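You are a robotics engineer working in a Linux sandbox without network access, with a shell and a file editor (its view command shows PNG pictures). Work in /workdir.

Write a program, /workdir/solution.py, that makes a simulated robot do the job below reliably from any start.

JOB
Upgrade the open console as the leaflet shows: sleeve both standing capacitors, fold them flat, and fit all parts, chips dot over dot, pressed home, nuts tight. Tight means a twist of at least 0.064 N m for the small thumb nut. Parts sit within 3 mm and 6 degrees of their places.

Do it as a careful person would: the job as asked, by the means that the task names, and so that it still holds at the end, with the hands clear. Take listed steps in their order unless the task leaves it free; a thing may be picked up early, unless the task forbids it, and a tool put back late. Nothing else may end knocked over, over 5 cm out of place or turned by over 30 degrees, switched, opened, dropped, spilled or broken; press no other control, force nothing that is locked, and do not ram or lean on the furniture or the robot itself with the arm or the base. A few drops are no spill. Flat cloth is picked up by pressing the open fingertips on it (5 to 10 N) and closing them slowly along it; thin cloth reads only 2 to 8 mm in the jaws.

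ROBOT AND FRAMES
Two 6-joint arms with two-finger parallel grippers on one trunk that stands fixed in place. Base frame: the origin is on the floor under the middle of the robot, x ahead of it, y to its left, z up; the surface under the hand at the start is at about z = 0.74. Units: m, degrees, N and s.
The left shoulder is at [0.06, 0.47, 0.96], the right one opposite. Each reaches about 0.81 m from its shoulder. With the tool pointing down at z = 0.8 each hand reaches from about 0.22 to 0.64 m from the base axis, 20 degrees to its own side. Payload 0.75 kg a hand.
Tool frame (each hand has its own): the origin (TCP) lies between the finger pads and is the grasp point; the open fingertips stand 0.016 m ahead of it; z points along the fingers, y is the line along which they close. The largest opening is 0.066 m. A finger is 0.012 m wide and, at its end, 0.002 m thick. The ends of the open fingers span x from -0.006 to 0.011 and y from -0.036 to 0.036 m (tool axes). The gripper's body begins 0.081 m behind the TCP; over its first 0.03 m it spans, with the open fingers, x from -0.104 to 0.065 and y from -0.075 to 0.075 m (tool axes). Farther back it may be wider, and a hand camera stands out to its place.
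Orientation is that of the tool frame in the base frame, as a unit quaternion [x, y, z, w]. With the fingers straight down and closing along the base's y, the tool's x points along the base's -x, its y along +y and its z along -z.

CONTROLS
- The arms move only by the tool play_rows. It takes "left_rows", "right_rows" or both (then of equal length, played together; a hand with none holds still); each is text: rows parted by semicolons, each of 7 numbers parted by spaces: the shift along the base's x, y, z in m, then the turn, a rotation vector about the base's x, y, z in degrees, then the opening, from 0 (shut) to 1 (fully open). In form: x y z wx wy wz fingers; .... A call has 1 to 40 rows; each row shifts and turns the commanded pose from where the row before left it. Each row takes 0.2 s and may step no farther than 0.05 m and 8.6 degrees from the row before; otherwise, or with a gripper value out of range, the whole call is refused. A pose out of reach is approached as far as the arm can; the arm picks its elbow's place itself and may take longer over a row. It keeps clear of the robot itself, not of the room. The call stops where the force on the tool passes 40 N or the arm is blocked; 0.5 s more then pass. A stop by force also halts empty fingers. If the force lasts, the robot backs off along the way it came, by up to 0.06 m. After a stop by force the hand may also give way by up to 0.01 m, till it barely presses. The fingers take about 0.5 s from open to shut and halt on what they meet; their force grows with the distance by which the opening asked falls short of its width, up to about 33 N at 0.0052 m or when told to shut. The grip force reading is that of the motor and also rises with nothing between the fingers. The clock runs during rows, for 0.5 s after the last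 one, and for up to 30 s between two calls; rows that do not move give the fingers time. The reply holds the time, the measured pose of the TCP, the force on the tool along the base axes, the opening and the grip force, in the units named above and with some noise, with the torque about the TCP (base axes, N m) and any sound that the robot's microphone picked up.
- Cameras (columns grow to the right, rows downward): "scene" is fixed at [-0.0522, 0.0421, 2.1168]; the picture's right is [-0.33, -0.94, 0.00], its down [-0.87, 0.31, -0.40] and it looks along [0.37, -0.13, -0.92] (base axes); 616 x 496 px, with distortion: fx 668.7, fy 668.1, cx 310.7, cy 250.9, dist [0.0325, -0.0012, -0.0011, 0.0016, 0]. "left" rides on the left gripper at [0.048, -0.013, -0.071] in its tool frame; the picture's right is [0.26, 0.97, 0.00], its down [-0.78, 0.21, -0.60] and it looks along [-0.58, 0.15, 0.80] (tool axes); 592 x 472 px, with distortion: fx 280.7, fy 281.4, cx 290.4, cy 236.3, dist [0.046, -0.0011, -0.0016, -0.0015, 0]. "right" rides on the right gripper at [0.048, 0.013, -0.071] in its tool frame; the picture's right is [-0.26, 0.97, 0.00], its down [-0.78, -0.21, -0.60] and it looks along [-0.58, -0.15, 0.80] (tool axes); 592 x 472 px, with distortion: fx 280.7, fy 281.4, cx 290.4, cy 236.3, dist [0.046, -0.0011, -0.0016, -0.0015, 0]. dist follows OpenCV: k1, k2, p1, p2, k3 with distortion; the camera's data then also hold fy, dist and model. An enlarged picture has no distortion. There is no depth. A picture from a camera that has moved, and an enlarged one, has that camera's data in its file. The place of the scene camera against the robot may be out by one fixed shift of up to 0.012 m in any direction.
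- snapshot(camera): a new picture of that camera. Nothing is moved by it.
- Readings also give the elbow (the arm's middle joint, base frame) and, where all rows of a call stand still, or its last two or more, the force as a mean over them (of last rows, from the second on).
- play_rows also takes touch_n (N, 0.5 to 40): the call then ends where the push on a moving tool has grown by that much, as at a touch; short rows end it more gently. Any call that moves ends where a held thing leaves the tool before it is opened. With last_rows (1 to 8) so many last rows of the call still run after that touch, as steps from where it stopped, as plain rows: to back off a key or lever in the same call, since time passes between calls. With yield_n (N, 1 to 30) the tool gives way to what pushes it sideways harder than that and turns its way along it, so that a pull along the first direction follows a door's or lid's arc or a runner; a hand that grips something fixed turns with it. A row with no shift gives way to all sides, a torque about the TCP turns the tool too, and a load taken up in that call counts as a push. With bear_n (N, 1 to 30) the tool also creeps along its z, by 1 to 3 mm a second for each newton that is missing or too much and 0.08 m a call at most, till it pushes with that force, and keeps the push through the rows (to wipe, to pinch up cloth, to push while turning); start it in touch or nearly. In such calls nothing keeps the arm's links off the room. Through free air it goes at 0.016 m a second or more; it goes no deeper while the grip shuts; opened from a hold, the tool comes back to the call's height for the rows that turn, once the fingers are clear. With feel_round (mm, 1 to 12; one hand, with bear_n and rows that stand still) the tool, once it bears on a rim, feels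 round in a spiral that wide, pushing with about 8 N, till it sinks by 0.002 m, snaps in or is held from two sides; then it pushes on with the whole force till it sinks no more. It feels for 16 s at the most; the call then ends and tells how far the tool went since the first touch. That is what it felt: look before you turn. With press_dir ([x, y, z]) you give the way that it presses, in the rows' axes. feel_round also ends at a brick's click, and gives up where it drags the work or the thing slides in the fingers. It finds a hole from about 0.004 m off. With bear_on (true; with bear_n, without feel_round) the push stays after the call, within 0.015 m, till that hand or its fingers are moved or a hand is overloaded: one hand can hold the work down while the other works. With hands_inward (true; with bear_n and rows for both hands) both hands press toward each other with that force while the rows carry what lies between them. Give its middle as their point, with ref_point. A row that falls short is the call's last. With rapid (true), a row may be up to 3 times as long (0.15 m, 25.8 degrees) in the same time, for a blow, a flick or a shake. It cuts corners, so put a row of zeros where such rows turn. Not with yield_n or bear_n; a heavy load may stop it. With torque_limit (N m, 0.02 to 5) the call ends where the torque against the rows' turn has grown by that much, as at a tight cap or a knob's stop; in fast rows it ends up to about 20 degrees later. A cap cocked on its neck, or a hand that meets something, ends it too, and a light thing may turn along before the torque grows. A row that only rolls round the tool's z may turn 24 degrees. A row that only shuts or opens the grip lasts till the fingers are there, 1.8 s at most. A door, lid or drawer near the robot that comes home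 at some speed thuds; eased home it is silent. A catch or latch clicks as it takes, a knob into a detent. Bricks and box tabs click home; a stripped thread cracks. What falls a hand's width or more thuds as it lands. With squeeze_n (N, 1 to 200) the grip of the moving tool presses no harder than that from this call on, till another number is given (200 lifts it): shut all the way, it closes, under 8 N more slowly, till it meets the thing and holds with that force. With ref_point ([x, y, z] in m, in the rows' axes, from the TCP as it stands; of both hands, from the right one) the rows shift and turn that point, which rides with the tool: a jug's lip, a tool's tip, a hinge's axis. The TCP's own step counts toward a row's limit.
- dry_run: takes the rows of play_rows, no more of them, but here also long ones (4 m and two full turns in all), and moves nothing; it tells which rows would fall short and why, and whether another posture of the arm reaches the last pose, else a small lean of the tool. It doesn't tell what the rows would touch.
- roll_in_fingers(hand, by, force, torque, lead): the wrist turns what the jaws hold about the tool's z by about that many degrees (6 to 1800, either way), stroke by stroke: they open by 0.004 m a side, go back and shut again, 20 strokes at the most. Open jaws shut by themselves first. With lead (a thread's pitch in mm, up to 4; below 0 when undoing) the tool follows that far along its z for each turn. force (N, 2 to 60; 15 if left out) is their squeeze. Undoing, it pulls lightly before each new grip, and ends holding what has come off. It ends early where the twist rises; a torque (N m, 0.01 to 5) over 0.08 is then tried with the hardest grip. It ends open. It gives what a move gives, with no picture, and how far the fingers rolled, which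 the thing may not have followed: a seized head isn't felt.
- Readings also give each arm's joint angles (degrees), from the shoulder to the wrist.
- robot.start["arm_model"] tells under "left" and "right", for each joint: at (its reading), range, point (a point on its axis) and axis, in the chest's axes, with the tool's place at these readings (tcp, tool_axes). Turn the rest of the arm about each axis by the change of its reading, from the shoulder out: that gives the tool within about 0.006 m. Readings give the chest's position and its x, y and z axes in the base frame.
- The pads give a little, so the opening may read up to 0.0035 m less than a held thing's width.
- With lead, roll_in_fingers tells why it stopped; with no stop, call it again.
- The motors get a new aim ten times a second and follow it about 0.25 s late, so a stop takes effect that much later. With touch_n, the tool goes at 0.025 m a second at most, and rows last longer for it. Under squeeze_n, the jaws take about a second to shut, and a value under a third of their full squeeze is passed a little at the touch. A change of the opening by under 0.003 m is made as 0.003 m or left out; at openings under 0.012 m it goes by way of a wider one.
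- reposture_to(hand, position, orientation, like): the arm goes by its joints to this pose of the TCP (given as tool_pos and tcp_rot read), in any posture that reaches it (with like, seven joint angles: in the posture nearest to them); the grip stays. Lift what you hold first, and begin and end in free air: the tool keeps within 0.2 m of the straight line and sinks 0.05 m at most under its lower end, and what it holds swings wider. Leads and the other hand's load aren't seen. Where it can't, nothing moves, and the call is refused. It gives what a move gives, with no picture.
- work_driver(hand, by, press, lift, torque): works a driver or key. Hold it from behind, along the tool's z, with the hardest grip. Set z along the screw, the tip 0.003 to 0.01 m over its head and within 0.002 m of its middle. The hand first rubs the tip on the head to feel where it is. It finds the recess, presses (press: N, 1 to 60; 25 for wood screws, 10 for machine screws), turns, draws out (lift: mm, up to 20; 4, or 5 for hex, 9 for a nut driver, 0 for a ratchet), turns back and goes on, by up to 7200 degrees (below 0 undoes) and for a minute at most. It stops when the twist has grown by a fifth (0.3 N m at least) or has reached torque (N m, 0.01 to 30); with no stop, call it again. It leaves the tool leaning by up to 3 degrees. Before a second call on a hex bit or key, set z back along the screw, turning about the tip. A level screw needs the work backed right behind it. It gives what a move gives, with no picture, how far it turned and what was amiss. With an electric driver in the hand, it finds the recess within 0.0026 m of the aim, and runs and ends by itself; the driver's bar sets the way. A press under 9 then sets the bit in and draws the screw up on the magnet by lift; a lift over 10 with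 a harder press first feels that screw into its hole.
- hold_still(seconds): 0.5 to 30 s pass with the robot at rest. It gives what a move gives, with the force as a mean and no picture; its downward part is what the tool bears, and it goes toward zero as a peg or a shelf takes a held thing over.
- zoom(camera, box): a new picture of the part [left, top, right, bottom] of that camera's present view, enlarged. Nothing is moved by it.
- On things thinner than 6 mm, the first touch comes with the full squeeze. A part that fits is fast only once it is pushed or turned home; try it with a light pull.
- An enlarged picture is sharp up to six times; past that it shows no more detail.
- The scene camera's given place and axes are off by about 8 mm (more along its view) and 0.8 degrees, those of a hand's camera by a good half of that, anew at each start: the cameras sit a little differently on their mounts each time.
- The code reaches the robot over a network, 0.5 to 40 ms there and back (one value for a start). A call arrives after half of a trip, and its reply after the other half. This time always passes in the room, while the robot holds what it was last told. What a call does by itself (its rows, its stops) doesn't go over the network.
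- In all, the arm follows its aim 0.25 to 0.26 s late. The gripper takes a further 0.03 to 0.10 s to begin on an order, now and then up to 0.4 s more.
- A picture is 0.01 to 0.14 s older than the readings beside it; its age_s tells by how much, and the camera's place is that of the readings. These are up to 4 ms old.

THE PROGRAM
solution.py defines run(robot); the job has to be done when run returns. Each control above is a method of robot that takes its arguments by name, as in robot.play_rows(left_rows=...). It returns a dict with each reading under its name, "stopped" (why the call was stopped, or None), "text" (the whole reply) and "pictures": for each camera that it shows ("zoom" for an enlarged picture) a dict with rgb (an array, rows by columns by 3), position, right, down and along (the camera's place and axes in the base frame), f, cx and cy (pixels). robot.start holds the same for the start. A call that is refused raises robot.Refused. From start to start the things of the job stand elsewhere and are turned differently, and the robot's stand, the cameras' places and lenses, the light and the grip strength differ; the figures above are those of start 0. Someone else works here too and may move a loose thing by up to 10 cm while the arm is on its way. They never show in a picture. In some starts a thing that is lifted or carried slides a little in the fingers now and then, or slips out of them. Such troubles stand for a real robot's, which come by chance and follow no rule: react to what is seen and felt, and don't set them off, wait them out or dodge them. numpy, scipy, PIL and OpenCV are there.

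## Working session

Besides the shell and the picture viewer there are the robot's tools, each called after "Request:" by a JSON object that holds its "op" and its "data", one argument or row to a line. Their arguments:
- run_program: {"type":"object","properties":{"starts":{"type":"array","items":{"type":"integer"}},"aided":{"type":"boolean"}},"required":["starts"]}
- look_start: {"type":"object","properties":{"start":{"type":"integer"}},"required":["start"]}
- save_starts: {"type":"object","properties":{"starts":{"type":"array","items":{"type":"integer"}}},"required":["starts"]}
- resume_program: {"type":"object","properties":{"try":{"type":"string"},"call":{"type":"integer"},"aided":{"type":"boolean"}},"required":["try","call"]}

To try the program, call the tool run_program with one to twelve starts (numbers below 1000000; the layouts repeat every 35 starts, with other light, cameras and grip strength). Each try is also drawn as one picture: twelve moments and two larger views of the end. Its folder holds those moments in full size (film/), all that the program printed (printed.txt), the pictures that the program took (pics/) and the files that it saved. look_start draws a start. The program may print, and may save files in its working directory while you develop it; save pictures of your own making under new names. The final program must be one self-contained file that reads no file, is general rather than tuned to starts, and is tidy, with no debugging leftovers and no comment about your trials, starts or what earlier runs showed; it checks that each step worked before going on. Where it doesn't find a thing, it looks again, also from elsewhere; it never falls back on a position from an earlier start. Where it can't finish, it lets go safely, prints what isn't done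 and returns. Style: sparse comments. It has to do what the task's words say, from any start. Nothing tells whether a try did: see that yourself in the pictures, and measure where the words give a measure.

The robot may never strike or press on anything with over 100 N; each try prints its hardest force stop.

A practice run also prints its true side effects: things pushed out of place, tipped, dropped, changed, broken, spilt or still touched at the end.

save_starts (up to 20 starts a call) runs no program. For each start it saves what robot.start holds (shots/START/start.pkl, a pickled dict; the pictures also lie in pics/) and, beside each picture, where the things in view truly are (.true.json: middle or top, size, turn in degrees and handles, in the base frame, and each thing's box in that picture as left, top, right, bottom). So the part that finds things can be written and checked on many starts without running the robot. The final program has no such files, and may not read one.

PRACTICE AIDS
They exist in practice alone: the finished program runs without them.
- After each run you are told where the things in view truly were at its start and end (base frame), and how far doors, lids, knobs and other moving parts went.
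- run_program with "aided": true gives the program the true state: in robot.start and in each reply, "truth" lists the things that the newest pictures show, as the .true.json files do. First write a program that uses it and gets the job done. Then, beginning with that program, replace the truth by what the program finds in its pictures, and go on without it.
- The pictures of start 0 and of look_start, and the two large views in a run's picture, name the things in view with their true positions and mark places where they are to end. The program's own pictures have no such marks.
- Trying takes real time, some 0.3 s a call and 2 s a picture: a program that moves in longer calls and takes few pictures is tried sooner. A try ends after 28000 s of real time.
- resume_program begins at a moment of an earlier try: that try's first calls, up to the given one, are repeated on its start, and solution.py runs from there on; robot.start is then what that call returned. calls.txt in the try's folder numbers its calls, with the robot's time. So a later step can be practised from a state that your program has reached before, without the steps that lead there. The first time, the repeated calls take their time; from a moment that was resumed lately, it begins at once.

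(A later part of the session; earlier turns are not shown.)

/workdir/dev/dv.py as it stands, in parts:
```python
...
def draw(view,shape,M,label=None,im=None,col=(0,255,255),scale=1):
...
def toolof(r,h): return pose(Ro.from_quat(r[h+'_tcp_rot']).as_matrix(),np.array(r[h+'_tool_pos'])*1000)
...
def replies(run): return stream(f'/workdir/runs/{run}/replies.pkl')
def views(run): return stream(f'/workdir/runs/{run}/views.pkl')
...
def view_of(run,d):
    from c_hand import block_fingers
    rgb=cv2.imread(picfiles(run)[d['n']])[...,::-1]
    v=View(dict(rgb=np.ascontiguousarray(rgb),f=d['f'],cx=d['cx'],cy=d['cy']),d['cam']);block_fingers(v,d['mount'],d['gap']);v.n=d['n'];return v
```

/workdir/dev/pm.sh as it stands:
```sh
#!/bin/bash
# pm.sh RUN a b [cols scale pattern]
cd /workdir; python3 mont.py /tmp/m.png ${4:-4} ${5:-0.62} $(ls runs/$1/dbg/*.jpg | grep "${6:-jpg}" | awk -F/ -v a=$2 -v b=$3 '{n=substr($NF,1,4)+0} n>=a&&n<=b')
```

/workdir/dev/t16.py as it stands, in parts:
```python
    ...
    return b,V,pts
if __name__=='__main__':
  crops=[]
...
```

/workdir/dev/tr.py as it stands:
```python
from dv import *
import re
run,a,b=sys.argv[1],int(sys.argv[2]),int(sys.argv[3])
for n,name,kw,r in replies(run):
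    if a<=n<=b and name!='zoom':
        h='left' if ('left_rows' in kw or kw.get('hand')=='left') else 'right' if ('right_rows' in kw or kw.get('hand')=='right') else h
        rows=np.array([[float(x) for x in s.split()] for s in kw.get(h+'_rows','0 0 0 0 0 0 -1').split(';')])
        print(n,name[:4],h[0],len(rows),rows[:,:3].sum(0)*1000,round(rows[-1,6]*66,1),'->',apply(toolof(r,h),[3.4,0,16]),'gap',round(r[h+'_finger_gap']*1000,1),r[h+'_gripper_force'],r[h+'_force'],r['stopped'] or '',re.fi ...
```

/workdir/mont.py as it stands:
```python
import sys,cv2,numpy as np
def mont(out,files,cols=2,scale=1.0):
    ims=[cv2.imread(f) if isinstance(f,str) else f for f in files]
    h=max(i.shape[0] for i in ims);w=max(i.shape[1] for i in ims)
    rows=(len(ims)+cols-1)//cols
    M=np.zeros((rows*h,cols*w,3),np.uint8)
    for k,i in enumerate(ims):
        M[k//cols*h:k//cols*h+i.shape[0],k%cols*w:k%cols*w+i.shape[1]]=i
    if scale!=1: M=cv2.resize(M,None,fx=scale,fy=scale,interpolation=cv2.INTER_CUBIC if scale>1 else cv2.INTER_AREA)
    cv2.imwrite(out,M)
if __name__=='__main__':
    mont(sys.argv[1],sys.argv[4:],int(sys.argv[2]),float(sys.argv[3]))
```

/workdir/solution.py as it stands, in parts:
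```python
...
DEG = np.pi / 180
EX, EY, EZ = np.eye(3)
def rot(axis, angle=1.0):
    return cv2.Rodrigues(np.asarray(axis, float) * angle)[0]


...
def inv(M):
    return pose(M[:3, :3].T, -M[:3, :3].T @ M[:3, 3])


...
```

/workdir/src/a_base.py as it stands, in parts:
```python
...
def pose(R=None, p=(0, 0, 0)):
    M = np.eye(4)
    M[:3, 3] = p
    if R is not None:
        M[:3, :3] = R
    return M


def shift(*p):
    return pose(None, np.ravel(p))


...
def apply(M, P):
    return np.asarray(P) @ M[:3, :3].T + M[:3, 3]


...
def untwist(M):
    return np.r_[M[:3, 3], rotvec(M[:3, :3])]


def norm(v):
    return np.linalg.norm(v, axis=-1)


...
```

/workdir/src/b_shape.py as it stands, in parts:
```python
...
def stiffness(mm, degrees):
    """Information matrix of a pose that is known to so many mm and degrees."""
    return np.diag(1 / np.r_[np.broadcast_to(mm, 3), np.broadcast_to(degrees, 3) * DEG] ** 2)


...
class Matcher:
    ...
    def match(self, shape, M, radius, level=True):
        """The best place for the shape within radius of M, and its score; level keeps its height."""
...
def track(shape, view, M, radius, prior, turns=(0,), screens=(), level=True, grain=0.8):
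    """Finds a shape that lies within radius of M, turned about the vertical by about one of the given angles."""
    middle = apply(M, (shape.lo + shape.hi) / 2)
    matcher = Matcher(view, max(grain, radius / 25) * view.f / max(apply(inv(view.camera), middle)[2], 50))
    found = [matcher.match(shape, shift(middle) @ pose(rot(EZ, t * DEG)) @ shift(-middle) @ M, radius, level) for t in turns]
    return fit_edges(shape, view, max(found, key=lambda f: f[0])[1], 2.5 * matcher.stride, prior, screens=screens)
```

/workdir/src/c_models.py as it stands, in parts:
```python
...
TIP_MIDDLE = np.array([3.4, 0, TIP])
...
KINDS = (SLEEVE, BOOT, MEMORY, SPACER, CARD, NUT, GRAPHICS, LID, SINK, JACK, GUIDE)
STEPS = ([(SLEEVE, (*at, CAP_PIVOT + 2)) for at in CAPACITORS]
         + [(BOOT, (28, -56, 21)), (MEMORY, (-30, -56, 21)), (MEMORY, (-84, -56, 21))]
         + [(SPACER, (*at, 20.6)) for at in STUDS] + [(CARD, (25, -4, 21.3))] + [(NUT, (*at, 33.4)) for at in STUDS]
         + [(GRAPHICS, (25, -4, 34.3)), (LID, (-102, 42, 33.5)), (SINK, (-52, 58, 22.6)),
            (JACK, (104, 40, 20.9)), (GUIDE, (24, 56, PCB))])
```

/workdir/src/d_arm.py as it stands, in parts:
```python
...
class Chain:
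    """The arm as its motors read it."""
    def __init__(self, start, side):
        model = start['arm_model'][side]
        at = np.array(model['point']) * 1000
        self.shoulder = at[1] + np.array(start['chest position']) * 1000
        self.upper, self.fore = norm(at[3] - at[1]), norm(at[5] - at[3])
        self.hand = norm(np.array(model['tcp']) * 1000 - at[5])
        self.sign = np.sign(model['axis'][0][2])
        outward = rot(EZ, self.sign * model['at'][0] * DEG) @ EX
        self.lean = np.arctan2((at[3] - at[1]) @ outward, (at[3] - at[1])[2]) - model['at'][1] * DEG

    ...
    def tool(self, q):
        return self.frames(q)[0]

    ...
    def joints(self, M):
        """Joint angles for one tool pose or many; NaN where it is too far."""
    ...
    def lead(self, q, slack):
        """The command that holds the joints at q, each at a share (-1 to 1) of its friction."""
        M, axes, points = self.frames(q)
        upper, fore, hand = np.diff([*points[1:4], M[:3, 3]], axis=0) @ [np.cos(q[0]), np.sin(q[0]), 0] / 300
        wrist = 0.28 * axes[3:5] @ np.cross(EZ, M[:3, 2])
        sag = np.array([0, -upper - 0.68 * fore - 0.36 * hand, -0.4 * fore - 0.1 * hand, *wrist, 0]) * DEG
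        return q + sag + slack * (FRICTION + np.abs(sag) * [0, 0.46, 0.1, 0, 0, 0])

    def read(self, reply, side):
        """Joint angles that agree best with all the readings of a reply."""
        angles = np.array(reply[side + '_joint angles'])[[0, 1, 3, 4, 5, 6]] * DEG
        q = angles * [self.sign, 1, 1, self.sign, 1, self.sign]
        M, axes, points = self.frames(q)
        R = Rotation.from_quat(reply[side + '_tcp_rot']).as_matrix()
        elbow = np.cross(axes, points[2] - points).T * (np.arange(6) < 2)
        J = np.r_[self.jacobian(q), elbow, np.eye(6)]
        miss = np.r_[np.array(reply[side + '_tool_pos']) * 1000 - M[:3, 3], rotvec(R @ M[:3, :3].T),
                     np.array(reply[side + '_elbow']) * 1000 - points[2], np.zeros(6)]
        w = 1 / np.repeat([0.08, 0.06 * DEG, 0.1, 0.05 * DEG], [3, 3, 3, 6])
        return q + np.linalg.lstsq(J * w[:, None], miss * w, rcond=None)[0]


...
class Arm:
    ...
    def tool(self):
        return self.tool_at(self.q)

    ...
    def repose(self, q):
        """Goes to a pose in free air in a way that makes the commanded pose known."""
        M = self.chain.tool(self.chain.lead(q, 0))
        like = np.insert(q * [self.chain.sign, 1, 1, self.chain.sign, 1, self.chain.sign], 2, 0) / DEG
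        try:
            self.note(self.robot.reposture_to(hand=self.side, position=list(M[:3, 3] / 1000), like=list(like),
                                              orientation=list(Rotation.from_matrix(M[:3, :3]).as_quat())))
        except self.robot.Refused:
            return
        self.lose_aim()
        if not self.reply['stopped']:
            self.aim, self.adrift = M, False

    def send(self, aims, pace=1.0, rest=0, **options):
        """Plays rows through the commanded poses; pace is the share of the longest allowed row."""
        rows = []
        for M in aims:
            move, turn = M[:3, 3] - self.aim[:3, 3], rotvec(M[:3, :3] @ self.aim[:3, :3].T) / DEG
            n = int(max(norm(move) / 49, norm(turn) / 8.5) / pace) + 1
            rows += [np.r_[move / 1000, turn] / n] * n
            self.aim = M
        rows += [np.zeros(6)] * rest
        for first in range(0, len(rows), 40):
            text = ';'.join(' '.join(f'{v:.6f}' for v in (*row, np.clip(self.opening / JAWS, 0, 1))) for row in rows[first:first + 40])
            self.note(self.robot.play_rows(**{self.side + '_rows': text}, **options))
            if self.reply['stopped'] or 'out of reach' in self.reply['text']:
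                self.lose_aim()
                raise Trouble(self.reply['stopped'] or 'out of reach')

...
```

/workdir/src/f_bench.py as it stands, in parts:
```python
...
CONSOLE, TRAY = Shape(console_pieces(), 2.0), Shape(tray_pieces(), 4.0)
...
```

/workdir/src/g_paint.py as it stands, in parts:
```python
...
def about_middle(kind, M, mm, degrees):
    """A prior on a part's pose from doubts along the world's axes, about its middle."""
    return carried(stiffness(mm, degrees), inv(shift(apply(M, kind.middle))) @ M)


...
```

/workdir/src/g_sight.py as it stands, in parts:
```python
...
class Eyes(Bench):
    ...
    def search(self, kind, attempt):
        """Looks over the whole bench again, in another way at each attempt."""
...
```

View /tmp/m.png

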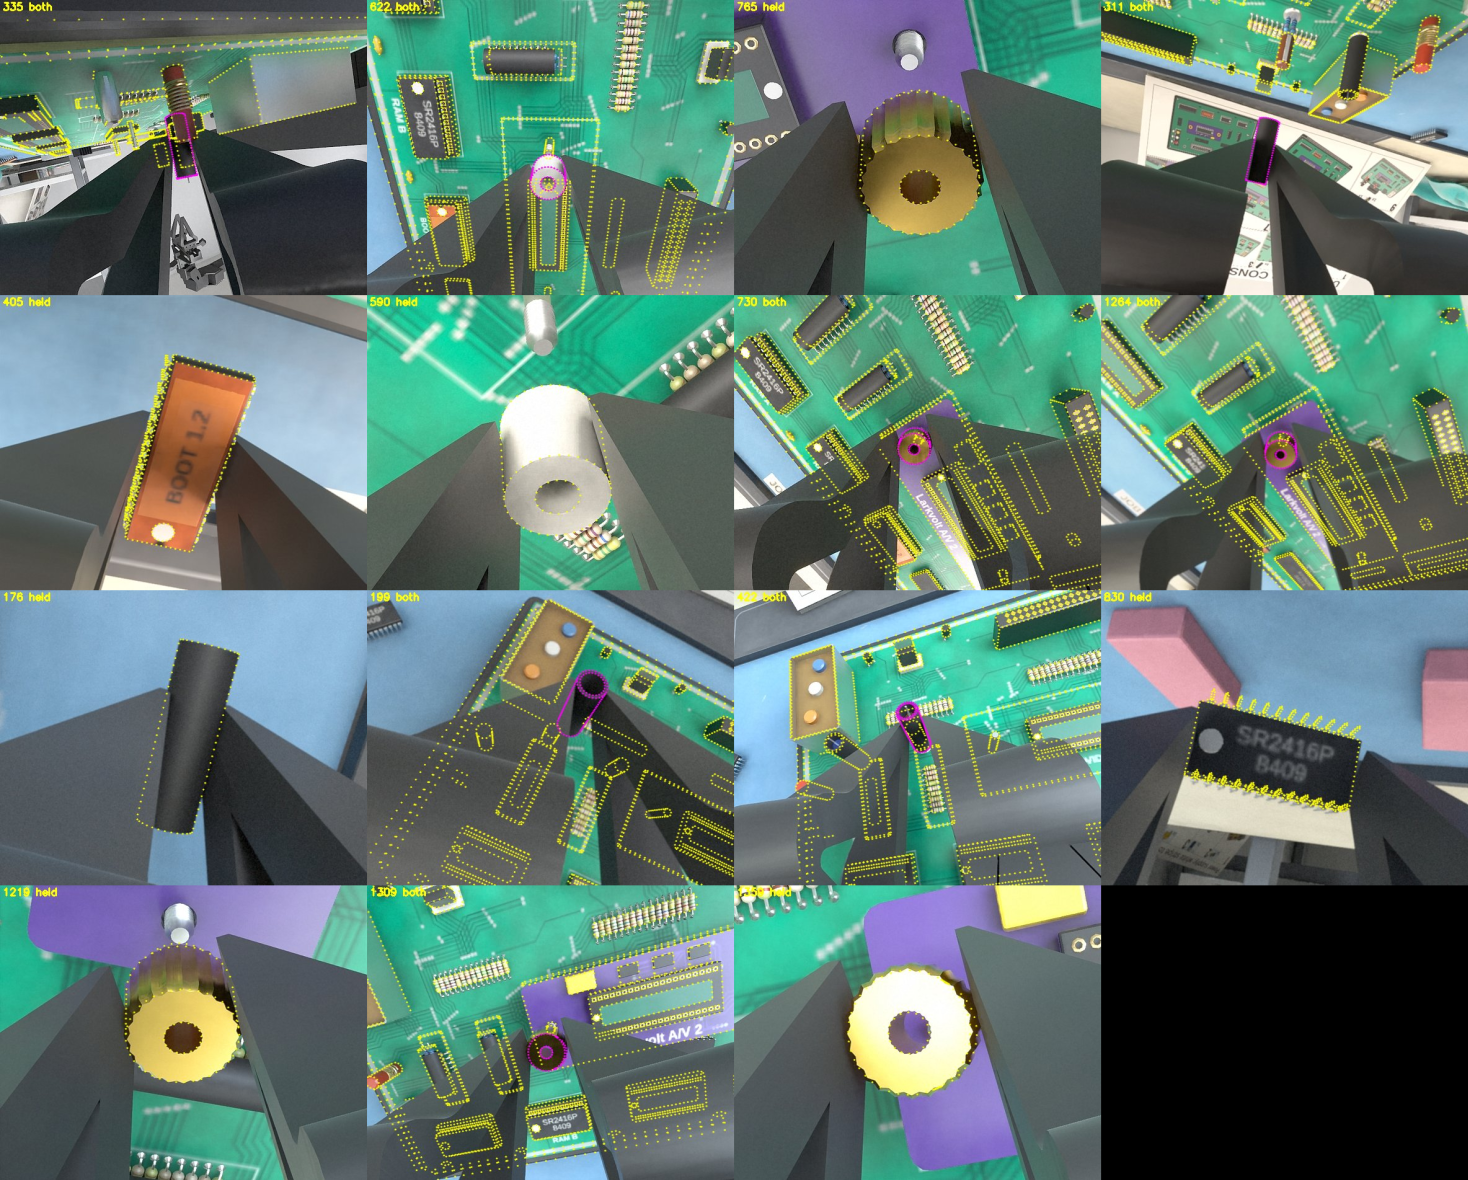

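```bash
cd /workdir; for r in 010_start113 010_start223 011_start113 011_start114 011_start210; do echo == $r; grep -B3 "left the tool" runs/$r/log.txt | sed 's/  */ /g' | cut -c1-200 | tail -8; done; sed -n 18,100p src/g_paint.py
```

```text
== 010_start113
[218 309s] turn 1 150.0 [-0.91 2.01 5.92] tz -0.02 e5 0.02 13.4 []
[222 316s] back [ 1.38 -1.81 5.04] tz 0.02
[225 319s] shut [ 0.48 -2.22 4.91] 12.6 -0.01
[226 321s] stop stopped in row 7 (right hand): the held thing left the tool; the commanded pose is now the measured one -50.36 0.0 [-10.15 -8.44 4.54] ['stopped in row 7 (right hand): the held thing l
== 010_start223
[265 391s] console 0.7 348.81 [ 0.34 -0.1 0.03 -0.15 -0.1 0.03]
[265 391s] nut 0.61 [-0.05 0.04 -0.03]
[268 394s] shut [ 0.52 -1.08 7.18] 14.0 0.0
[269 401s] stop stopped in row 19 (right hand): the held thing left the tool; the commanded pose is now the measured one 86.01 0.01 [-0.63 3.07 13.31] ['stopped in row 19 (right hand): the held thing 
== 011_start113
[379 506s] step -30 -0.06 e5 0.38 13.0 []
[382 509s] step -20 -0.04 e5 0.48 12.4 []
[385 512s] step -10 -0.09 e5 0.6 12.2 []
[386 514s] stop stopped in row 4 (right hand): the held thing left the tool; the commanded pose is now the measured one -0.57 -0.03 [-1.99 4.99 7.3 ] 0.0 ['stopped in row 4 (right hand): the held thin
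== 011_start114
[390 500s] console 0.44 362.44 [ 4.31 -2.5 0.79 -0.79 -0.39 0.72]
[390 500s] nut 0.68 2.02
[392 502s] shut hard [-1.39 -0.63 5.16] 12.6
[393 505s] stop stopped in row 6 (right hand): the held thing left the tool; the commanded pose is now the measured one -118.51 0.02 [ 1.83 -5.85 8.08] 0.0 ['stopped in row 6 (right hand): the held th
== 011_start210
[338 488s] console 0.47 207.69 [-2.63 2.83 0.26 -0.06 1.05 -0.45]
[338 488s] nut 0.47 0.18
[340 490s] shut hard [-1.63 -0.58 3.65] 12.4
[341 500s] stop stopped in row 36 (right hand): the held thing left the tool; the commanded pose is now the measured one 84.82 -0.0 [6.98 9.8 3.99] 0.0 ['stopped in row 36 (right hand): the held thing
           'pink': ((0.33, 0.1, 5.3), 0.5, 0.02), 'rim': ((0, 0.02, 4.5), 2, 0.001), 'green': ((-0.95, -0.26, 4.7), 0.5, 0.03)}
OUTLINE = len(PAINTS) + 1


def paint_map(shape, view, M):
    """The paints that the view shows of a shape, numbered from one, and the pixel where that map starts."""
    eye, u = apply(inv(M), view.camera[:3, 3]), view.project(apply(M, corners(shape.lo, shape.hi)))
    size = np.array(view.blocked.shape[::-1])
    corner = np.clip(u.min(0), 0, size - 1).astype(int)
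    canvas = np.zeros((np.clip(u.max(0) + 2, corner + 1, size).astype(int) - corner)[::-1], np.uint8)
    pieces = [p for p in shape.pieces if p.paint and (not p.flat or (eye - p.middle)[p.axis] * p.facing > 0)]
    for p in sorted(pieces, key=lambda p: 1 if p.flat else -norm(p.middle - eye)):
        view.fill(canvas, M, p.points, list(PAINTS).index(p.paint) + 1, corner)
    return canvas, corner


@functools.cache
def stencils(kind, lie, grain):
    """For each heading, where the main paints and the outline of a lying part are, seen from above."""
    size = 2 * int(kind.radius / grain) + 3
    above = View({'rgb': np.zeros((size, size, 3)), 'f': 1e4 / grain, 'cx': size // 2, 'cy': size // 2},
                 pose(rot(EX, np.pi), 1e4 * EZ))
    out = []
    for turn in np.arange(0, 360 if kind is JACK else 180, 180 if kind.round and abs(kind.lies[lie][2, 2]) > 0.9 else 12) * DEG:
        canvas = np.zeros((size, size), np.uint8)
        seen, (x, y) = paint_map(kind.sketch, above, pose(rot(EZ, turn)) @ kind.lies[lie])
        canvas[y:y + len(seen), x:x + seen.shape[1]] = seen
        masks = {k: np.float32(canvas == k) for k in range(1, OUTLINE) if np.sum(canvas == k) > 0.025 * np.count_nonzero(canvas)}
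        if 1 in masks:
            masks[OUTLINE] = np.float32(canvas > 0) - cv2.erode(np.float32(canvas > 0), cv2.getStructuringElement(cv2.MORPH_CROSS, (3, 3)))
        out.append((turn, masks))
    return out


def settle(kind, M, terrain, lean=True):
    """Poses in which a part may come to rest near M: as it is, on what lies under its middle, or leaning."""
    poses = []
    for _ in range(2):
        middle = apply(M, kind.hull[0].middle)
        d = apply(M, kind.skin) - middle
        ground = np.minimum(terrain.height(middle + d * (1 - 1.5 / np.maximum(norm(d[:, :2]), 1.5))[:, None]), FLOOR + 45)
        if not poses:
            poses = [shift(0, 0, np.median(ground) - middle[2] - d[:, 2].min()) @ M]
            if np.ptp(ground) == 0 or not lean:
                return poses
        z, a, b = linprog([1, 0, 0], -np.c_[np.ones(len(d)), d[:, :2]], d[:, 2] - ground,
                          bounds=[(None, None), (-0.26, 0.26), (-0.26, 0.26)]).x
        M = shift(*middle[:2], z) @ pose(rot([b, -a, 0])) @ shift(-middle) @ M
    far, turn = apart(M, poses[0])
    return poses + [M] * bool(far > 1.5 or turn > 4 * DEG)


def odds(kind, M):
    """Less than one for a way of lying that is rare for the kind."""
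    if kind in (SLEEVE, JACK) or M[2, 2] > 0.7:
        return 1.0
    return 1.0 if kind in CHIPS and M[2, 2] < -0.7 else 0.6


def about_middle(kind, M, mm, degrees):
    """A prior on a part's pose from doubts along the world's axes, about its middle."""
    return carried(stiffness(mm, degrees), inv(shift(apply(M, kind.middle))) @ M)


class Sight:
    """A picture, and how much more each pixel looks like each paint than like the bare bench."""

    def __init__(self, bench, view, point):
        self.view = view
        self.scale = view.f / max(apply(inv(view.camera), point)[2], 50)
        self.small = small = view.shrunk(min(2.2 / self.scale, 0.7))
        self.grain = view.f / small.f / self.scale
        ground = np.zeros(small.blocked.shape, np.uint8)
        tray, mat = (fit_edges(shape, view, M, 4 * self.scale, stiffness((3, 3, 0.1), (0.02, 0.02, 0.1)), finest=1.5).pose
                     for shape, M in ((TRAY, bench.tray), (MAT_EDGE, bench.mat)))
        layers = [(p, mat, p.paint) for p in (TABLE_TOP, MAT, *MAT_LINES, LEAFLET)]
        layers += [(p, tray, p.paint) for p in (TRAY_FLOOR, TRAY_LABEL, *TRAY.pieces)]
        layers += [(p, bench.console, 'green' if k == 1 else None) for k, p in enumerate(bench.board().pieces) if p.paint != 'gold']
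        for p, M, name in layers:
            small.fill(ground, M, p.points, list(GROUNDS).index(name) + 1 if name else 0)
        ground[small.blocked > 0] = 0
        red, green, blue = cv2.split(small.rgb.astype(np.float32) + 15)
        colour = np.log([red / green, blue / green, (red + green + blue) / 3])
```

```bash
cd /workdir; dev/pm.sh 012_start13 629 660 3 0.85; python3 dev/tr.py 012_start13 634 651 | cut -c1-150
```

```text
635 play l 2 [ 1.63 -2.11 -0.7 ] 0.0 -> [419.64 -15.21 777.55] gap 15.6 12.4 [-10.9, 15.1, 1.6]  
636 play l 2 [-1.39  1.28 -4.12] 0.0 -> [419.04 -15.01 775.05] gap 15.6 12.7 [-8.8, 9.4, 2.2]  
637 play l 2 [-0.38  0.4  -2.21] 0.0 -> [418.84 -14.91 774.75] gap 15.6 12.6 [0.9, -0.9, 2.5]  
638 play l 2 [-0.13  0.15 -2.31] 0.0 -> [419.29 -15.46 773.75] gap 15.6 12.6 [1.6, -2.5, 4.5]  
639 play l 2 [-0.14  0.07 -2.19] 0.0 -> [418.86 -14.94 771.15] gap 15.6 12.4 [-0.6, 1.1, 6.1]  
640 play l 2 [-0.1   0.02 -2.11] 0.0 -> [418.86 -15.04 771.05] gap 15.6 13.0 [-1.0, 2.3, 8.5]  
641 play l 2 [-0.07 -0.01 -2.07] 0.0 -> [419.08 -15.36 771.15] gap 15.6 13.4 [-2.1, 3.2, 9.3]  
642 play l 2 [0. 0. 0.] 0.0 -> [418.96 -16.03 771.25] gap 15.2 33.1 [-2.4, 3.7, 8.6]  
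643 play l 2 [ 3.76 -3.53 19.96] 0.0 -> [418.51 -15.14 771.15] gap 15.2 33.2 [-5.3, 6.3, -2.6]  
644 play l 6 [ -7.55  10.02 -31.35] 0.0 -> [418.07 -15.53 771.25] gap 15.2 32.9 [-7.2, 8.2, 10.4]  
645 play l 5 [ -3.9    5.62 -13.14] 0.0 -> [417.86 -15.58 771.24] gap 15.2 33.1 [3.7, -6.5, 19.4]  
646 play l 4 [-2.98  4.08 -9.67] 0.0 -> [417.81 -15.48 771.24] gap 15.2 32.7 [12.5, -16.9, 24.8]  
647 play l 3 [ 13.45 -19.21  54.16] 0.0 -> [418.02 -15.18 771.04] gap 15.2 33.0 [-0.8, 0.7, -1.1]  
648 play l 4 [0. 0. 0.] 25.6 -> [416.8  -14.3  772.25] gap 25.1 0.1 [-6.3, 6.7, -1.0]  
649 play l 3 [ 1.96 -0.7  33.66] 25.6 -> [417.92 -13.28 790.15] gap 25.1 0.0 [-1.3, 0.7, -5.6]  
650 play l 2 [0. 0. 0.] 47.6 -> [418.18 -13.77 792.35] gap 47.1 0.1 [-1.1, 0.4, -4.8]  
651 hold l 1 [0. 0. 0.] -66.0 -> [418.62 -13.87 793.05] gap 47.1 0.1 [-1.8, 0.4, -4.8]  
```

View /tmp/m.png

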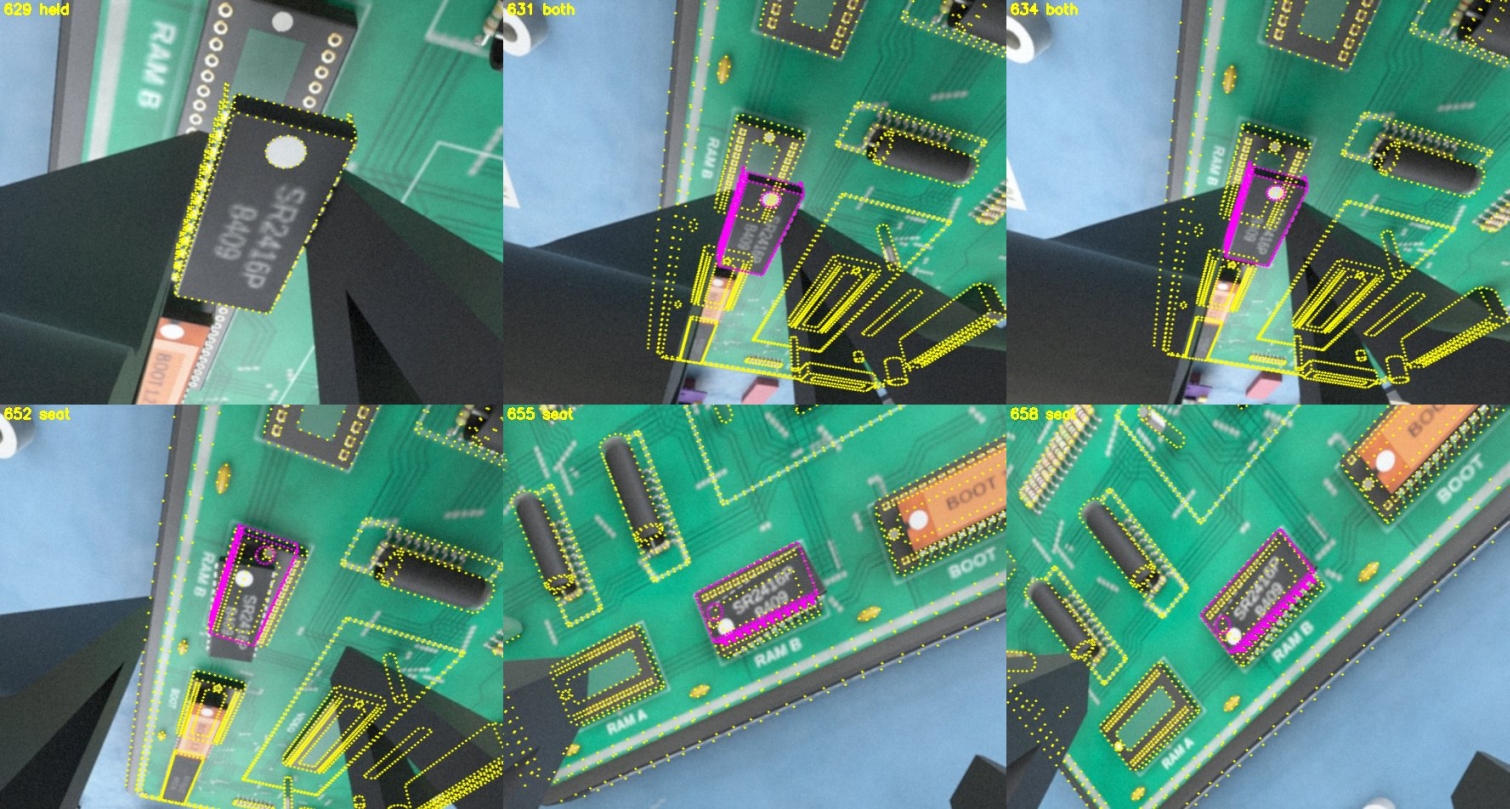

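```bash
cd /workdir/dev; cat > t20.py <<'E'
from dv import *
from g_sight import *
run=sys.argv[1]; kind=KINDS[int(sys.argv[2])]; at=STEPS[int(sys.argv[3])][1]; ns=[int(a) for a in sys.argv[4:]]
V=views(run); con=[d for d in V if d.get('tag')=='look' and d['n']<=ns[0]+30][-1]['console']
ims=[]
for d in V:
    if 'cam' in d and d['n'] in ns:
        v=view_of(run,d); C=track(CONSOLE,v,con,10,stiffness(6,1.5),grain=.5).pose
        M=C@shift(at); fits=[]
        for dz in (1,3.4):
          for dy in (-5,0,5):
            for dx in (-4,0,4):
              for t in (-15,0,15):
                S=M@pose(rot(EX,t*DEG),(dx,dy,dz))
                fits.append(track(kind.shape,v,S,2.5,about_middle(kind,S,(3,3,1.5),(8,8,4)),(-4,0,4),grain=.4))
        fits.sort(key=lambda f:-f.score)
        for f in fits[:3]: print(d['n'],round(f.score,2),untwist(inv(M)@f.pose)/[1,1,1,DEG,DEG,DEG])
        ims.append(draw(v,kind.shape,fits[0].pose,d['n']))
cv2.imwrite('/tmp/m.png',np.hstack(ims))
E
python3 t20.py 012_start13 2 3 652 655 658; grep -n "in place boot\|left boot\|press\|at grasp" ../runs/012_start13/log.txt | sed -n 8,22p | cut -c1-140
```

```text
652 0.78 [ 3.87 -3.25  1.27 -1.85 -1.27  8.12]
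652 0.77 [ 3.94 -2.87  1.16  0.72 -1.22  8.24]
652 0.77 [ 3.06 -3.5   2.29 -2.66 -0.47  8.09]
655 0.7 [ 1.6  -1.01  1.32 13.82  4.15  8.33]
655 0.69 [ 1.8  -1.23  1.43 12.43  2.68  7.99]
655 0.68 [ 1.74 -1.29  2.53 14.16  3.66  8.21]
658 0.68 [  2.45  -4.36   3.34 -10.76   0.07   8.98]
658 0.62 [ 2.4  -4.02  3.23 -6.    0.44  8.21]
658 0.62 [ 1.83 -3.35  1.5  -6.48  2.29  9.46]
168:[344 604s] at grasp 1.67 [ 0.69 -0.72  0.01]
204:[389 674s] at grasp 1.7 [-0.21  1.03  0.54]
282:[489 803s] at grasp 1.67 [-0.   -0.3   1.15]
295:[506 822s] left boot chip 2.13
296:[509 826s] press 10 [-0.83 -0.29  0.27] [ 2.2 -0.5 13.7] []
297:[510 827s] press 18 [-0.88 -0.05  0.27] [ 8.6 -9.7 19.1] []
298:[511 829s] press 24 [-1.06  0.58 -0.81] [ 15.3 -17.3  21. ] []
300:[517 835s] in place boot chip 0.6 [-1.47 -3.11  0.96] 1.69
302:[520 840s] in place boot chip 0.76 [-2.29 -4.54  0.21] 1.74
304:[524 851s] in place boot chip 0.75 [-0.71 -2.32  0.29] 2.41
351:[624 1063s] at grasp 2.5 [-1.95  1.79 -2.02]
365:[644 1086s] press 10 [-0.98  0.45  0.01] [-7.2  8.2 10.4] []
366:[645 1088s] press 18 [-1.14  0.44  0.08] [ 3.7 -6.5 19.4] []
367:[646 1089s] press 24 [-1.16  0.5   0.03] [ 12.5 -16.9  24.8] []
382:[685 1149s] at grasp 3.82 [ 0.01  0.82 -0.42]
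```

View /tmp/m.png

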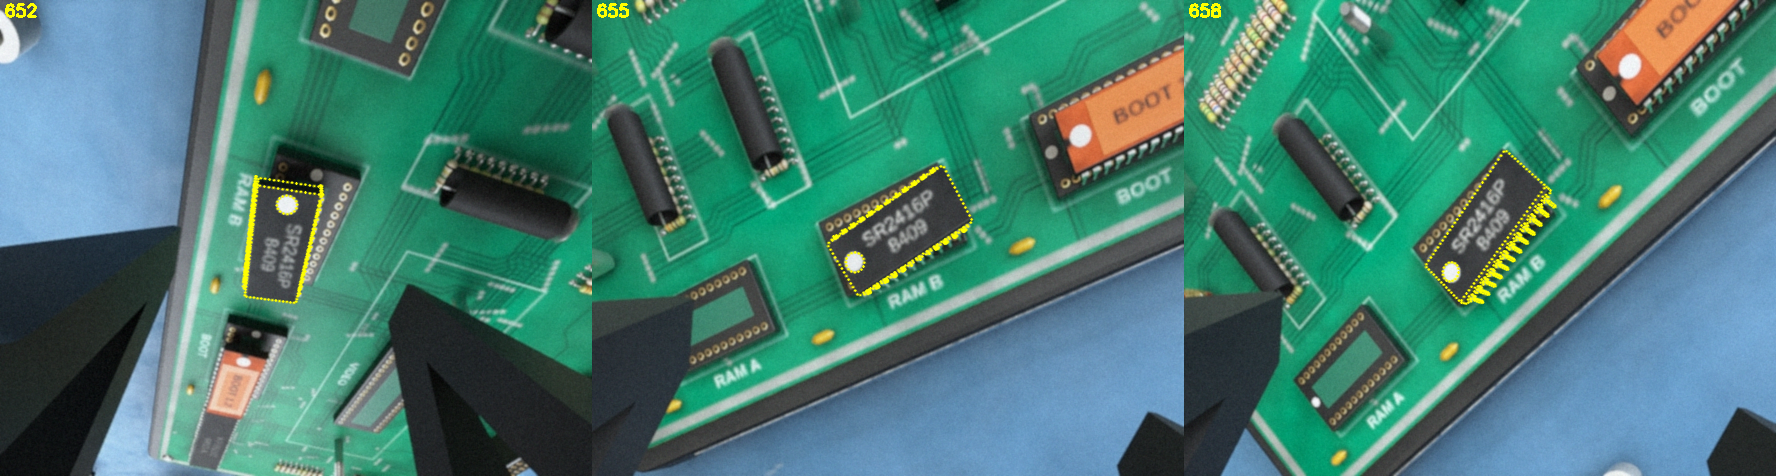

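```bash
cd /workdir/dev; cat > t21.py <<'E'
from dv import *
from d_arm import *
def series(run):
    R=replies(run); out={}
    for side in ('right','left'):
        ch=Chain(R[0][3],side); aim=None; prev=None; rows_=[]
        for n,name,kw,r in R:
            if name=='zoom' or side+'_tool_pos' not in r: continue
            q=ch.read(r,side); mine=False
            if name=='reposture_to' and kw['hand']==side:
                aim=pose(Ro.from_quat(kw['orientation']).as_matrix(),np.array(kw['position'])*1000); last=None
            elif name=='play_rows' and side+'_rows' in kw and aim is not None:
                rows=np.array([[float(x) for x in s.split()] for s in kw[side+'_rows'].split(';')]); path=[aim]
                for w in rows: aim=pose(rot(w[3:6]*DEG)@aim[:3,:3] if np.any(w[3:6]) else aim[:3,:3],aim[:3,3]+w[:3]*1000); path.append(aim)
                if r['stopped'] or 'out of reach' in r['text']: aim=None
                else:
                    c=ch.joints(np.array(path)); 
                    sag=ch.lead(q,0)-q; fr=ch.lead(q,1)-ch.lead(q,0)
                    rows_.append(np.r_[n,len(rows),(q-prev)/DEG,(c[-1]-q)/DEG,sag/DEG,fr/DEG,(c[-1]-c[0])/DEG,np.all(np.abs(np.diff(np.sign(np.diff(c[:,1])[np.abs(np.diff(c[:,1]))>1e-4])))==0),r[side+'_force'][2],apply(ch.tool(q),TIP_MIDDLE)[2],q/DEG])
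            prev=q
        out[side]=np.array(rows_)
    return out
if __name__=='__main__':
  for run in sys.argv[1:]:
    for side,A in series(run).items():
        if len(A)<20: continue
        s=f'{run} {side[0]} '
        for j in (1,2):
            dq,e,sag,fr=A[:,2+j],A[:,8+j],A[:,14+j],A[:,20+j]
            free=(A[:,1]<8)&(np.abs(A[:,33])<7)
            for sign in (1,-1):
                k=free&(sign*dq>0.25)&(sign*A[:,26+j]>0)
                x=((e-sag)/fr)[k]; s+=f'| j{j} {sign:+d} n{k.sum():3d} {np.median(x):5.2f} sd {1.48*np.median(np.abs(x-np.median(x))):.2f} fr {np.median(fr[k]):.2f} ' if k.sum()>3 else '| - '
        print(s)
E
python3 t21.py 012_start0 012_start2 012_start5 012_start13 011_start113 011_start114 011_start151 011_start152 011_start188 011_start192 011_start210 011_start216
```

```text
012_start0 r | j1 +1 n156  0.92 sd 0.17 fr 1.14 | j1 -1 n 62 -1.08 sd 0.22 fr 1.15 | j2 +1 n 57  1.39 sd 1.24 fr 0.31 | j2 -1 n 54 -0.35 sd 1.14 fr 0.31 
012_start0 l | j1 +1 n 73  1.03 sd 0.12 fr 1.11 | j1 -1 n 20 -1.19 sd 0.25 fr 1.10 | j2 +1 n 16  0.69 sd 1.17 fr 0.30 | j2 -1 n 32 -0.55 sd 1.07 fr 0.30 
012_start2 r | j1 +1 n115  1.12 sd 0.26 fr 1.19 | j1 -1 n 43 -1.06 sd 0.32 fr 1.16 | j2 +1 n 70 -1.84 sd 2.20 fr 0.31 | j2 -1 n 24 -0.89 sd 3.19 fr 0.31 
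012_start2 l | j1 +1 n 60  0.90 sd 0.24 fr 1.17 | j1 -1 n 28 -1.24 sd 0.15 fr 1.18 | j2 +1 n 19  1.54 sd 1.00 fr 0.31 | j2 -1 n 33  0.36 sd 1.55 fr 0.31 
012_start5 r | j1 +1 n108  0.83 sd 0.19 fr 1.09 | j1 -1 n 67 -1.29 sd 0.26 fr 1.09 | j2 +1 n 70  1.07 sd 1.29 fr 0.31 | j2 -1 n 71 -0.62 sd 1.04 fr 0.31 
012_start5 l | j1 +1 n143  1.15 sd 0.16 fr 1.13 | j1 -1 n 48 -1.13 sd 0.20 fr 1.15 | j2 +1 n 47  0.07 sd 1.80 fr 0.31 | j2 -1 n 52 -0.78 sd 1.07 fr 0.30 
012_start13 r | j1 +1 n147  0.96 sd 0.15 fr 1.18 | j1 -1 n 78 -1.16 sd 0.17 fr 1.15 | j2 +1 n 78  1.31 sd 1.28 fr 0.31 | j2 -1 n 85 -0.27 sd 1.28 fr 0.31 
012_start13 l | j1 +1 n124  0.88 sd 0.20 fr 1.11 | j1 -1 n 62 -1.21 sd 0.18 fr 1.14 | j2 +1 n 58  1.64 sd 1.08 fr 0.31 | j2 -1 n 59 -0.01 sd 1.82 fr 0.31 
011_start113 r | j1 +1 n 37  0.89 sd 0.19 fr 1.11 | j1 -1 n  9 -1.12 sd 0.23 fr 1.16 | j2 +1 n 18  0.98 sd 0.41 fr 0.31 | j2 -1 n  7 -1.16 sd 2.93 fr 0.31 
011_start113 l | j1 +1 n  4  1.03 sd 0.22 fr 1.06 | j1 -1 n  5 -1.11 sd 0.38 fr 0.99 | j2 +1 n  6  1.05 sd 1.52 fr 0.31 | - 
011_start114 r | j1 +1 n 26  0.91 sd 0.20 fr 1.15 | j1 -1 n 12 -1.12 sd 0.18 fr 1.15 | j2 +1 n 21  0.74 sd 1.25 fr 0.31 | j2 -1 n  9 -0.48 sd 1.15 fr 0.31 
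011_start114 l | j1 +1 n  5  1.07 sd 0.16 fr 1.12 | - | j2 +1 n  4  1.18 sd 0.33 fr 0.31 | j2 -1 n  4 -1.78 sd 0.68 fr 0.31 
011_start151 r | j1 +1 n 13  0.90 sd 0.11 fr 1.17 | j1 -1 n  6 -1.04 sd 0.13 fr 1.02 | j2 +1 n  4  1.02 sd 1.16 fr 0.31 | j2 -1 n  5 -0.59 sd 1.94 fr 0.31 
011_start151 l | j1 +1 n 16  0.98 sd 0.15 fr 1.19 | j1 -1 n  6 -1.24 sd 0.17 fr 1.10 | j2 +1 n  5  0.59 sd 0.65 fr 0.31 | j2 -1 n  5 -0.80 sd 1.12 fr 0.31 
011_start152 r | j1 +1 n  5  1.00 sd 0.07 fr 1.02 | - | - | j2 -1 n  5 -1.29 sd 0.91 fr 0.31 
011_start152 l | j1 +1 n 30  1.03 sd 0.08 fr 1.19 | j1 -1 n  8 -0.97 sd 0.12 fr 1.11 | j2 +1 n  9  0.86 sd 0.84 fr 0.31 | j2 -1 n  5 -1.55 sd 0.07 fr 0.31 
011_start188 r | j1 +1 n 11  0.92 sd 0.18 fr 1.18 | j1 -1 n  4 -1.20 sd 0.06 fr 1.01 | j2 +1 n  8  0.35 sd 2.05 fr 0.31 | j2 -1 n  6 -2.18 sd 2.44 fr 0.31 
011_start188 l | j1 +1 n  8  0.76 sd 0.11 fr 1.14 | j1 -1 n  6 -1.32 sd 0.13 fr 1.09 | j2 +1 n  7  2.01 sd 0.66 fr 0.31 | j2 -1 n  6  0.32 sd 0.65 fr 0.31 
011_start192 r | j1 +1 n 10  0.92 sd 0.36 fr 1.08 | j1 -1 n  7 -0.94 sd 0.34 fr 1.04 | j2 +1 n 12 -0.03 sd 1.50 fr 0.31 | j2 -1 n  8 -1.29 sd 2.04 fr 0.31 
011_start192 l | j1 +1 n 13  1.23 sd 0.22 fr 1.16 | j1 -1 n 10 -1.15 sd 0.23 fr 1.13 | j2 +1 n 15  1.51 sd 2.00 fr 0.31 | j2 -1 n  7 -0.06 sd 1.63 fr 0.31 
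011_start210 r | j1 +1 n 25  0.98 sd 0.16 fr 1.13 | j1 -1 n 12 -1.14 sd 0.19 fr 1.15 | j2 +1 n 16  0.95 sd 1.18 fr 0.31 | j2 -1 n  8 -0.85 sd 1.49 fr 0.31 
011_start210 l | - | - | - | - 
011_start216 r | j1 +1 n 31  0.93 sd 0.22 fr 1.09 | j1 -1 n 13 -1.21 sd 0.22 fr 1.01 | j2 +1 n 26  0.67 sd 1.07 fr 0.31 | j2 -1 n 15 -1.62 sd 1.07 fr 0.31 
011_start216 l | - | - | j2 +1 n  4 -0.72 sd 0.95 fr 0.31 | - 
```

```bash
cd /workdir/dev; cat > t22.py <<'E'
from dv import *
import re
A=[]
for run in ('012_start0','012_start2','012_start5','012_start13'):
    R={n:(name,kw,r) for n,name,kw,r in replies(run)}; L=open(f'../runs/{run}/log.txt').read().split('\n')
    for i,l in enumerate(L):
        m=re.match(r'\[(\d+) \d+s\] gripped',l)
        if not m: continue
        n=int(m[1]); h='left' if 'left_rows' in R[n][1] else 'right'
        k=next((x for x in L[i+1:i+6] if re.search(r'\] (slid|held)',x)),None)
        if not k: continue
        v=np.array(re.search(r'\[([^\]]*)\]',k[k.index(']')+1:])[1].split(),float)
        T0,T1=toolof(R[n-1][2],h),toolof(R[n][2],h); d=apply(inv(T1)@T0,[3.4,0,16])-[3.4,0,16]
        name=[x for x in L[:i] if '] plan' in x][-1].split('plan ')[1][:9]
        A.append(np.r_[d,v[:3]])
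        if norm(d[[0,2]])>1.2 or norm(v[[0,2]])>1.5: print(run[4:],n,name,d,v[:3],'slid' in k)
A=np.array(A); print(len(A),A.std(0),A.mean(0),[np.corrcoef(A[:,i],A[:,3+i])[0,1] for i in (0,2)],(A[:,3:]-A[:,:3]).std(0))
E
python3 t22.py
```

```text
start0 138 sleeve le [ 0.3  -0.85 -2.1 ] [ 0.18  0.14 -1.33] False
start0 191 sleeve ri [-1.33 -1.5  -0.1 ] [-1.33  0.17  0.09] False
start0 219 sleeve ri [-0.57  0.4  -0.57] [-1.63  0.18 -0.41] False
start0 422 boot chip [ 0.63  1.18 -1.48] [ 0.55  0.12 -1.18] False
start0 561 memory ch [ 1.3  -0.06  0.01] [0.22 0.06 0.05] False
start0 616 spacer ri [ 1.14 -0.   -2.29] [-0.37 -0.05 -1.92] False
start0 679 spacer ri [ 0.89 -0.9  -0.94] [ 0.15  0.06 -0.72] False
start0 724 upgrade c [ 0.85  1.3  -1.74] [ 0.67  0.02 -1.84] False
start0 761 thumb nut [ 0.47 -0.83 -1.09] [ 0.5   0.18 -2.64] True
start0 891 thumb nut [ 0.75  0.76 -1.29] [-0.44  0.14 -0.47] False
start0 1162 jack bloc [ 0.5  -0.77 -1.4 ] [ 0.63 -0.04 -1.12] False
start0 1303 cartridge [ 0.32  0.3  -1.22] [-0.01  0.05 -1.21] False
start2 401 boot chip [-1.6   1.28 -2.65] [-1.58  0.26 -3.63] True
start2 586 spacer ri [-0.36 -0.64 -1.49] [-1.1   0.07 -2.49] True
start2 630 spacer ri [-1.27  1.57 -0.19] [-0.98  0.08 -0.14] False
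start2 709 thumb nut [-0.35 -0.05 -1.15] [-0.44  0.08 -1.  ] False
start2 833 thumb nut [-0.47 -0.63 -1.23] [-0.56  0.12 -1.02] False
start2 1004 modulator [-2.63 -1.51 -0.23] [-1.94 -0.   -0.07] False
start2 1105 jack bloc [-0.61  0.49 -2.63] [-0.78 -0.18 -2.01] False
start2 1145 cartridge [ 0.71 -0.45 -1.03] [ 0.32  0.02 -0.88] False
start5 168 sleeve le [-0.87 -1.64  0.1 ] [-1.84 -0.29  0.76] False
start5 297 sleeve le [-1.11 -0.36 -1.28] [-2.56  0.09 -1.17] False
start5 440 sleeve le [ 1.   -1.71 -0.49] [-1.45  0.17 -1.22] False
start5 469 sleeve le [ 0.74 -1.89  0.58] [ 1.82  0.17 -0.89] False
start5 1026 memory ch [-0.02 -0.11 -1.72] [-0.21  0.34 -1.16] False
start5 1117 spacer ri [-0.69  0.65 -1.1 ] [-0.76  0.03 -0.74] False
start5 1161 spacer ri [ 1.22  0.43 -0.31] [ 1.66  0.   -0.46] False
start5 1705 cartridge [ 0.47  0.25 -2.26] [ 0.27  0.01 -2.24] False
start13 137 sleeve le [-1.49 -1.47  0.45] [-0.87 -0.05  0.71] False
start13 165 sleeve le [ 0.25 -0.84 -1.1 ] [-1.12  0.25 -2.49] False
start13 193 sleeve le [-0.31 -1.07 -0.29] [-3.15 -0.1  -0.15] False
start13 285 sleeve le [ 0.66 -1.59 -0.18] [ 1.16  0.22 -1.01] False
start13 316 sleeve le [-0.31 -0.5  -0.56] [-1.42  0.03 -0.6 ] False
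start13 345 sleeve le [-0.86 -0.11 -0.62] [-1.82  0.1  -0.87] False
start13 686 memory ch [ 0.01  1.12 -1.67] [-0.22  0.4  -1.19] False
start13 826 memory ch [-2.2   3.16 -3.75] [-5.32  0.19  2.89] True
start13 913 memory ch [-0.95  0.05 -1.03] [-0.89  0.4  -1.09] False
start13 1063 upgrade c [ 0.99  0.52 -1.67] [ 0.2   0.02 -1.25] False
start13 1215 thumb nut [ 0.1  -0.15 -0.52] [1.47 0.04 3.85] True
start13 1303 thumb nut [-0.62  1.1  -1.11] [-0.8  -0.29 -0.4 ] False
start13 1653 modulator [ 2.28  1.05 -0.24] [ 1.88  0.13 -0.25] False
109 [0.71 0.95 0.72 0.99 0.13 0.92] [-0.06  0.02 -0.58 -0.25  0.09 -0.46] [np.float64(0.6513627275315473), np.float64(0.40031567221218384)] [0.75 0.94 0.91]
```

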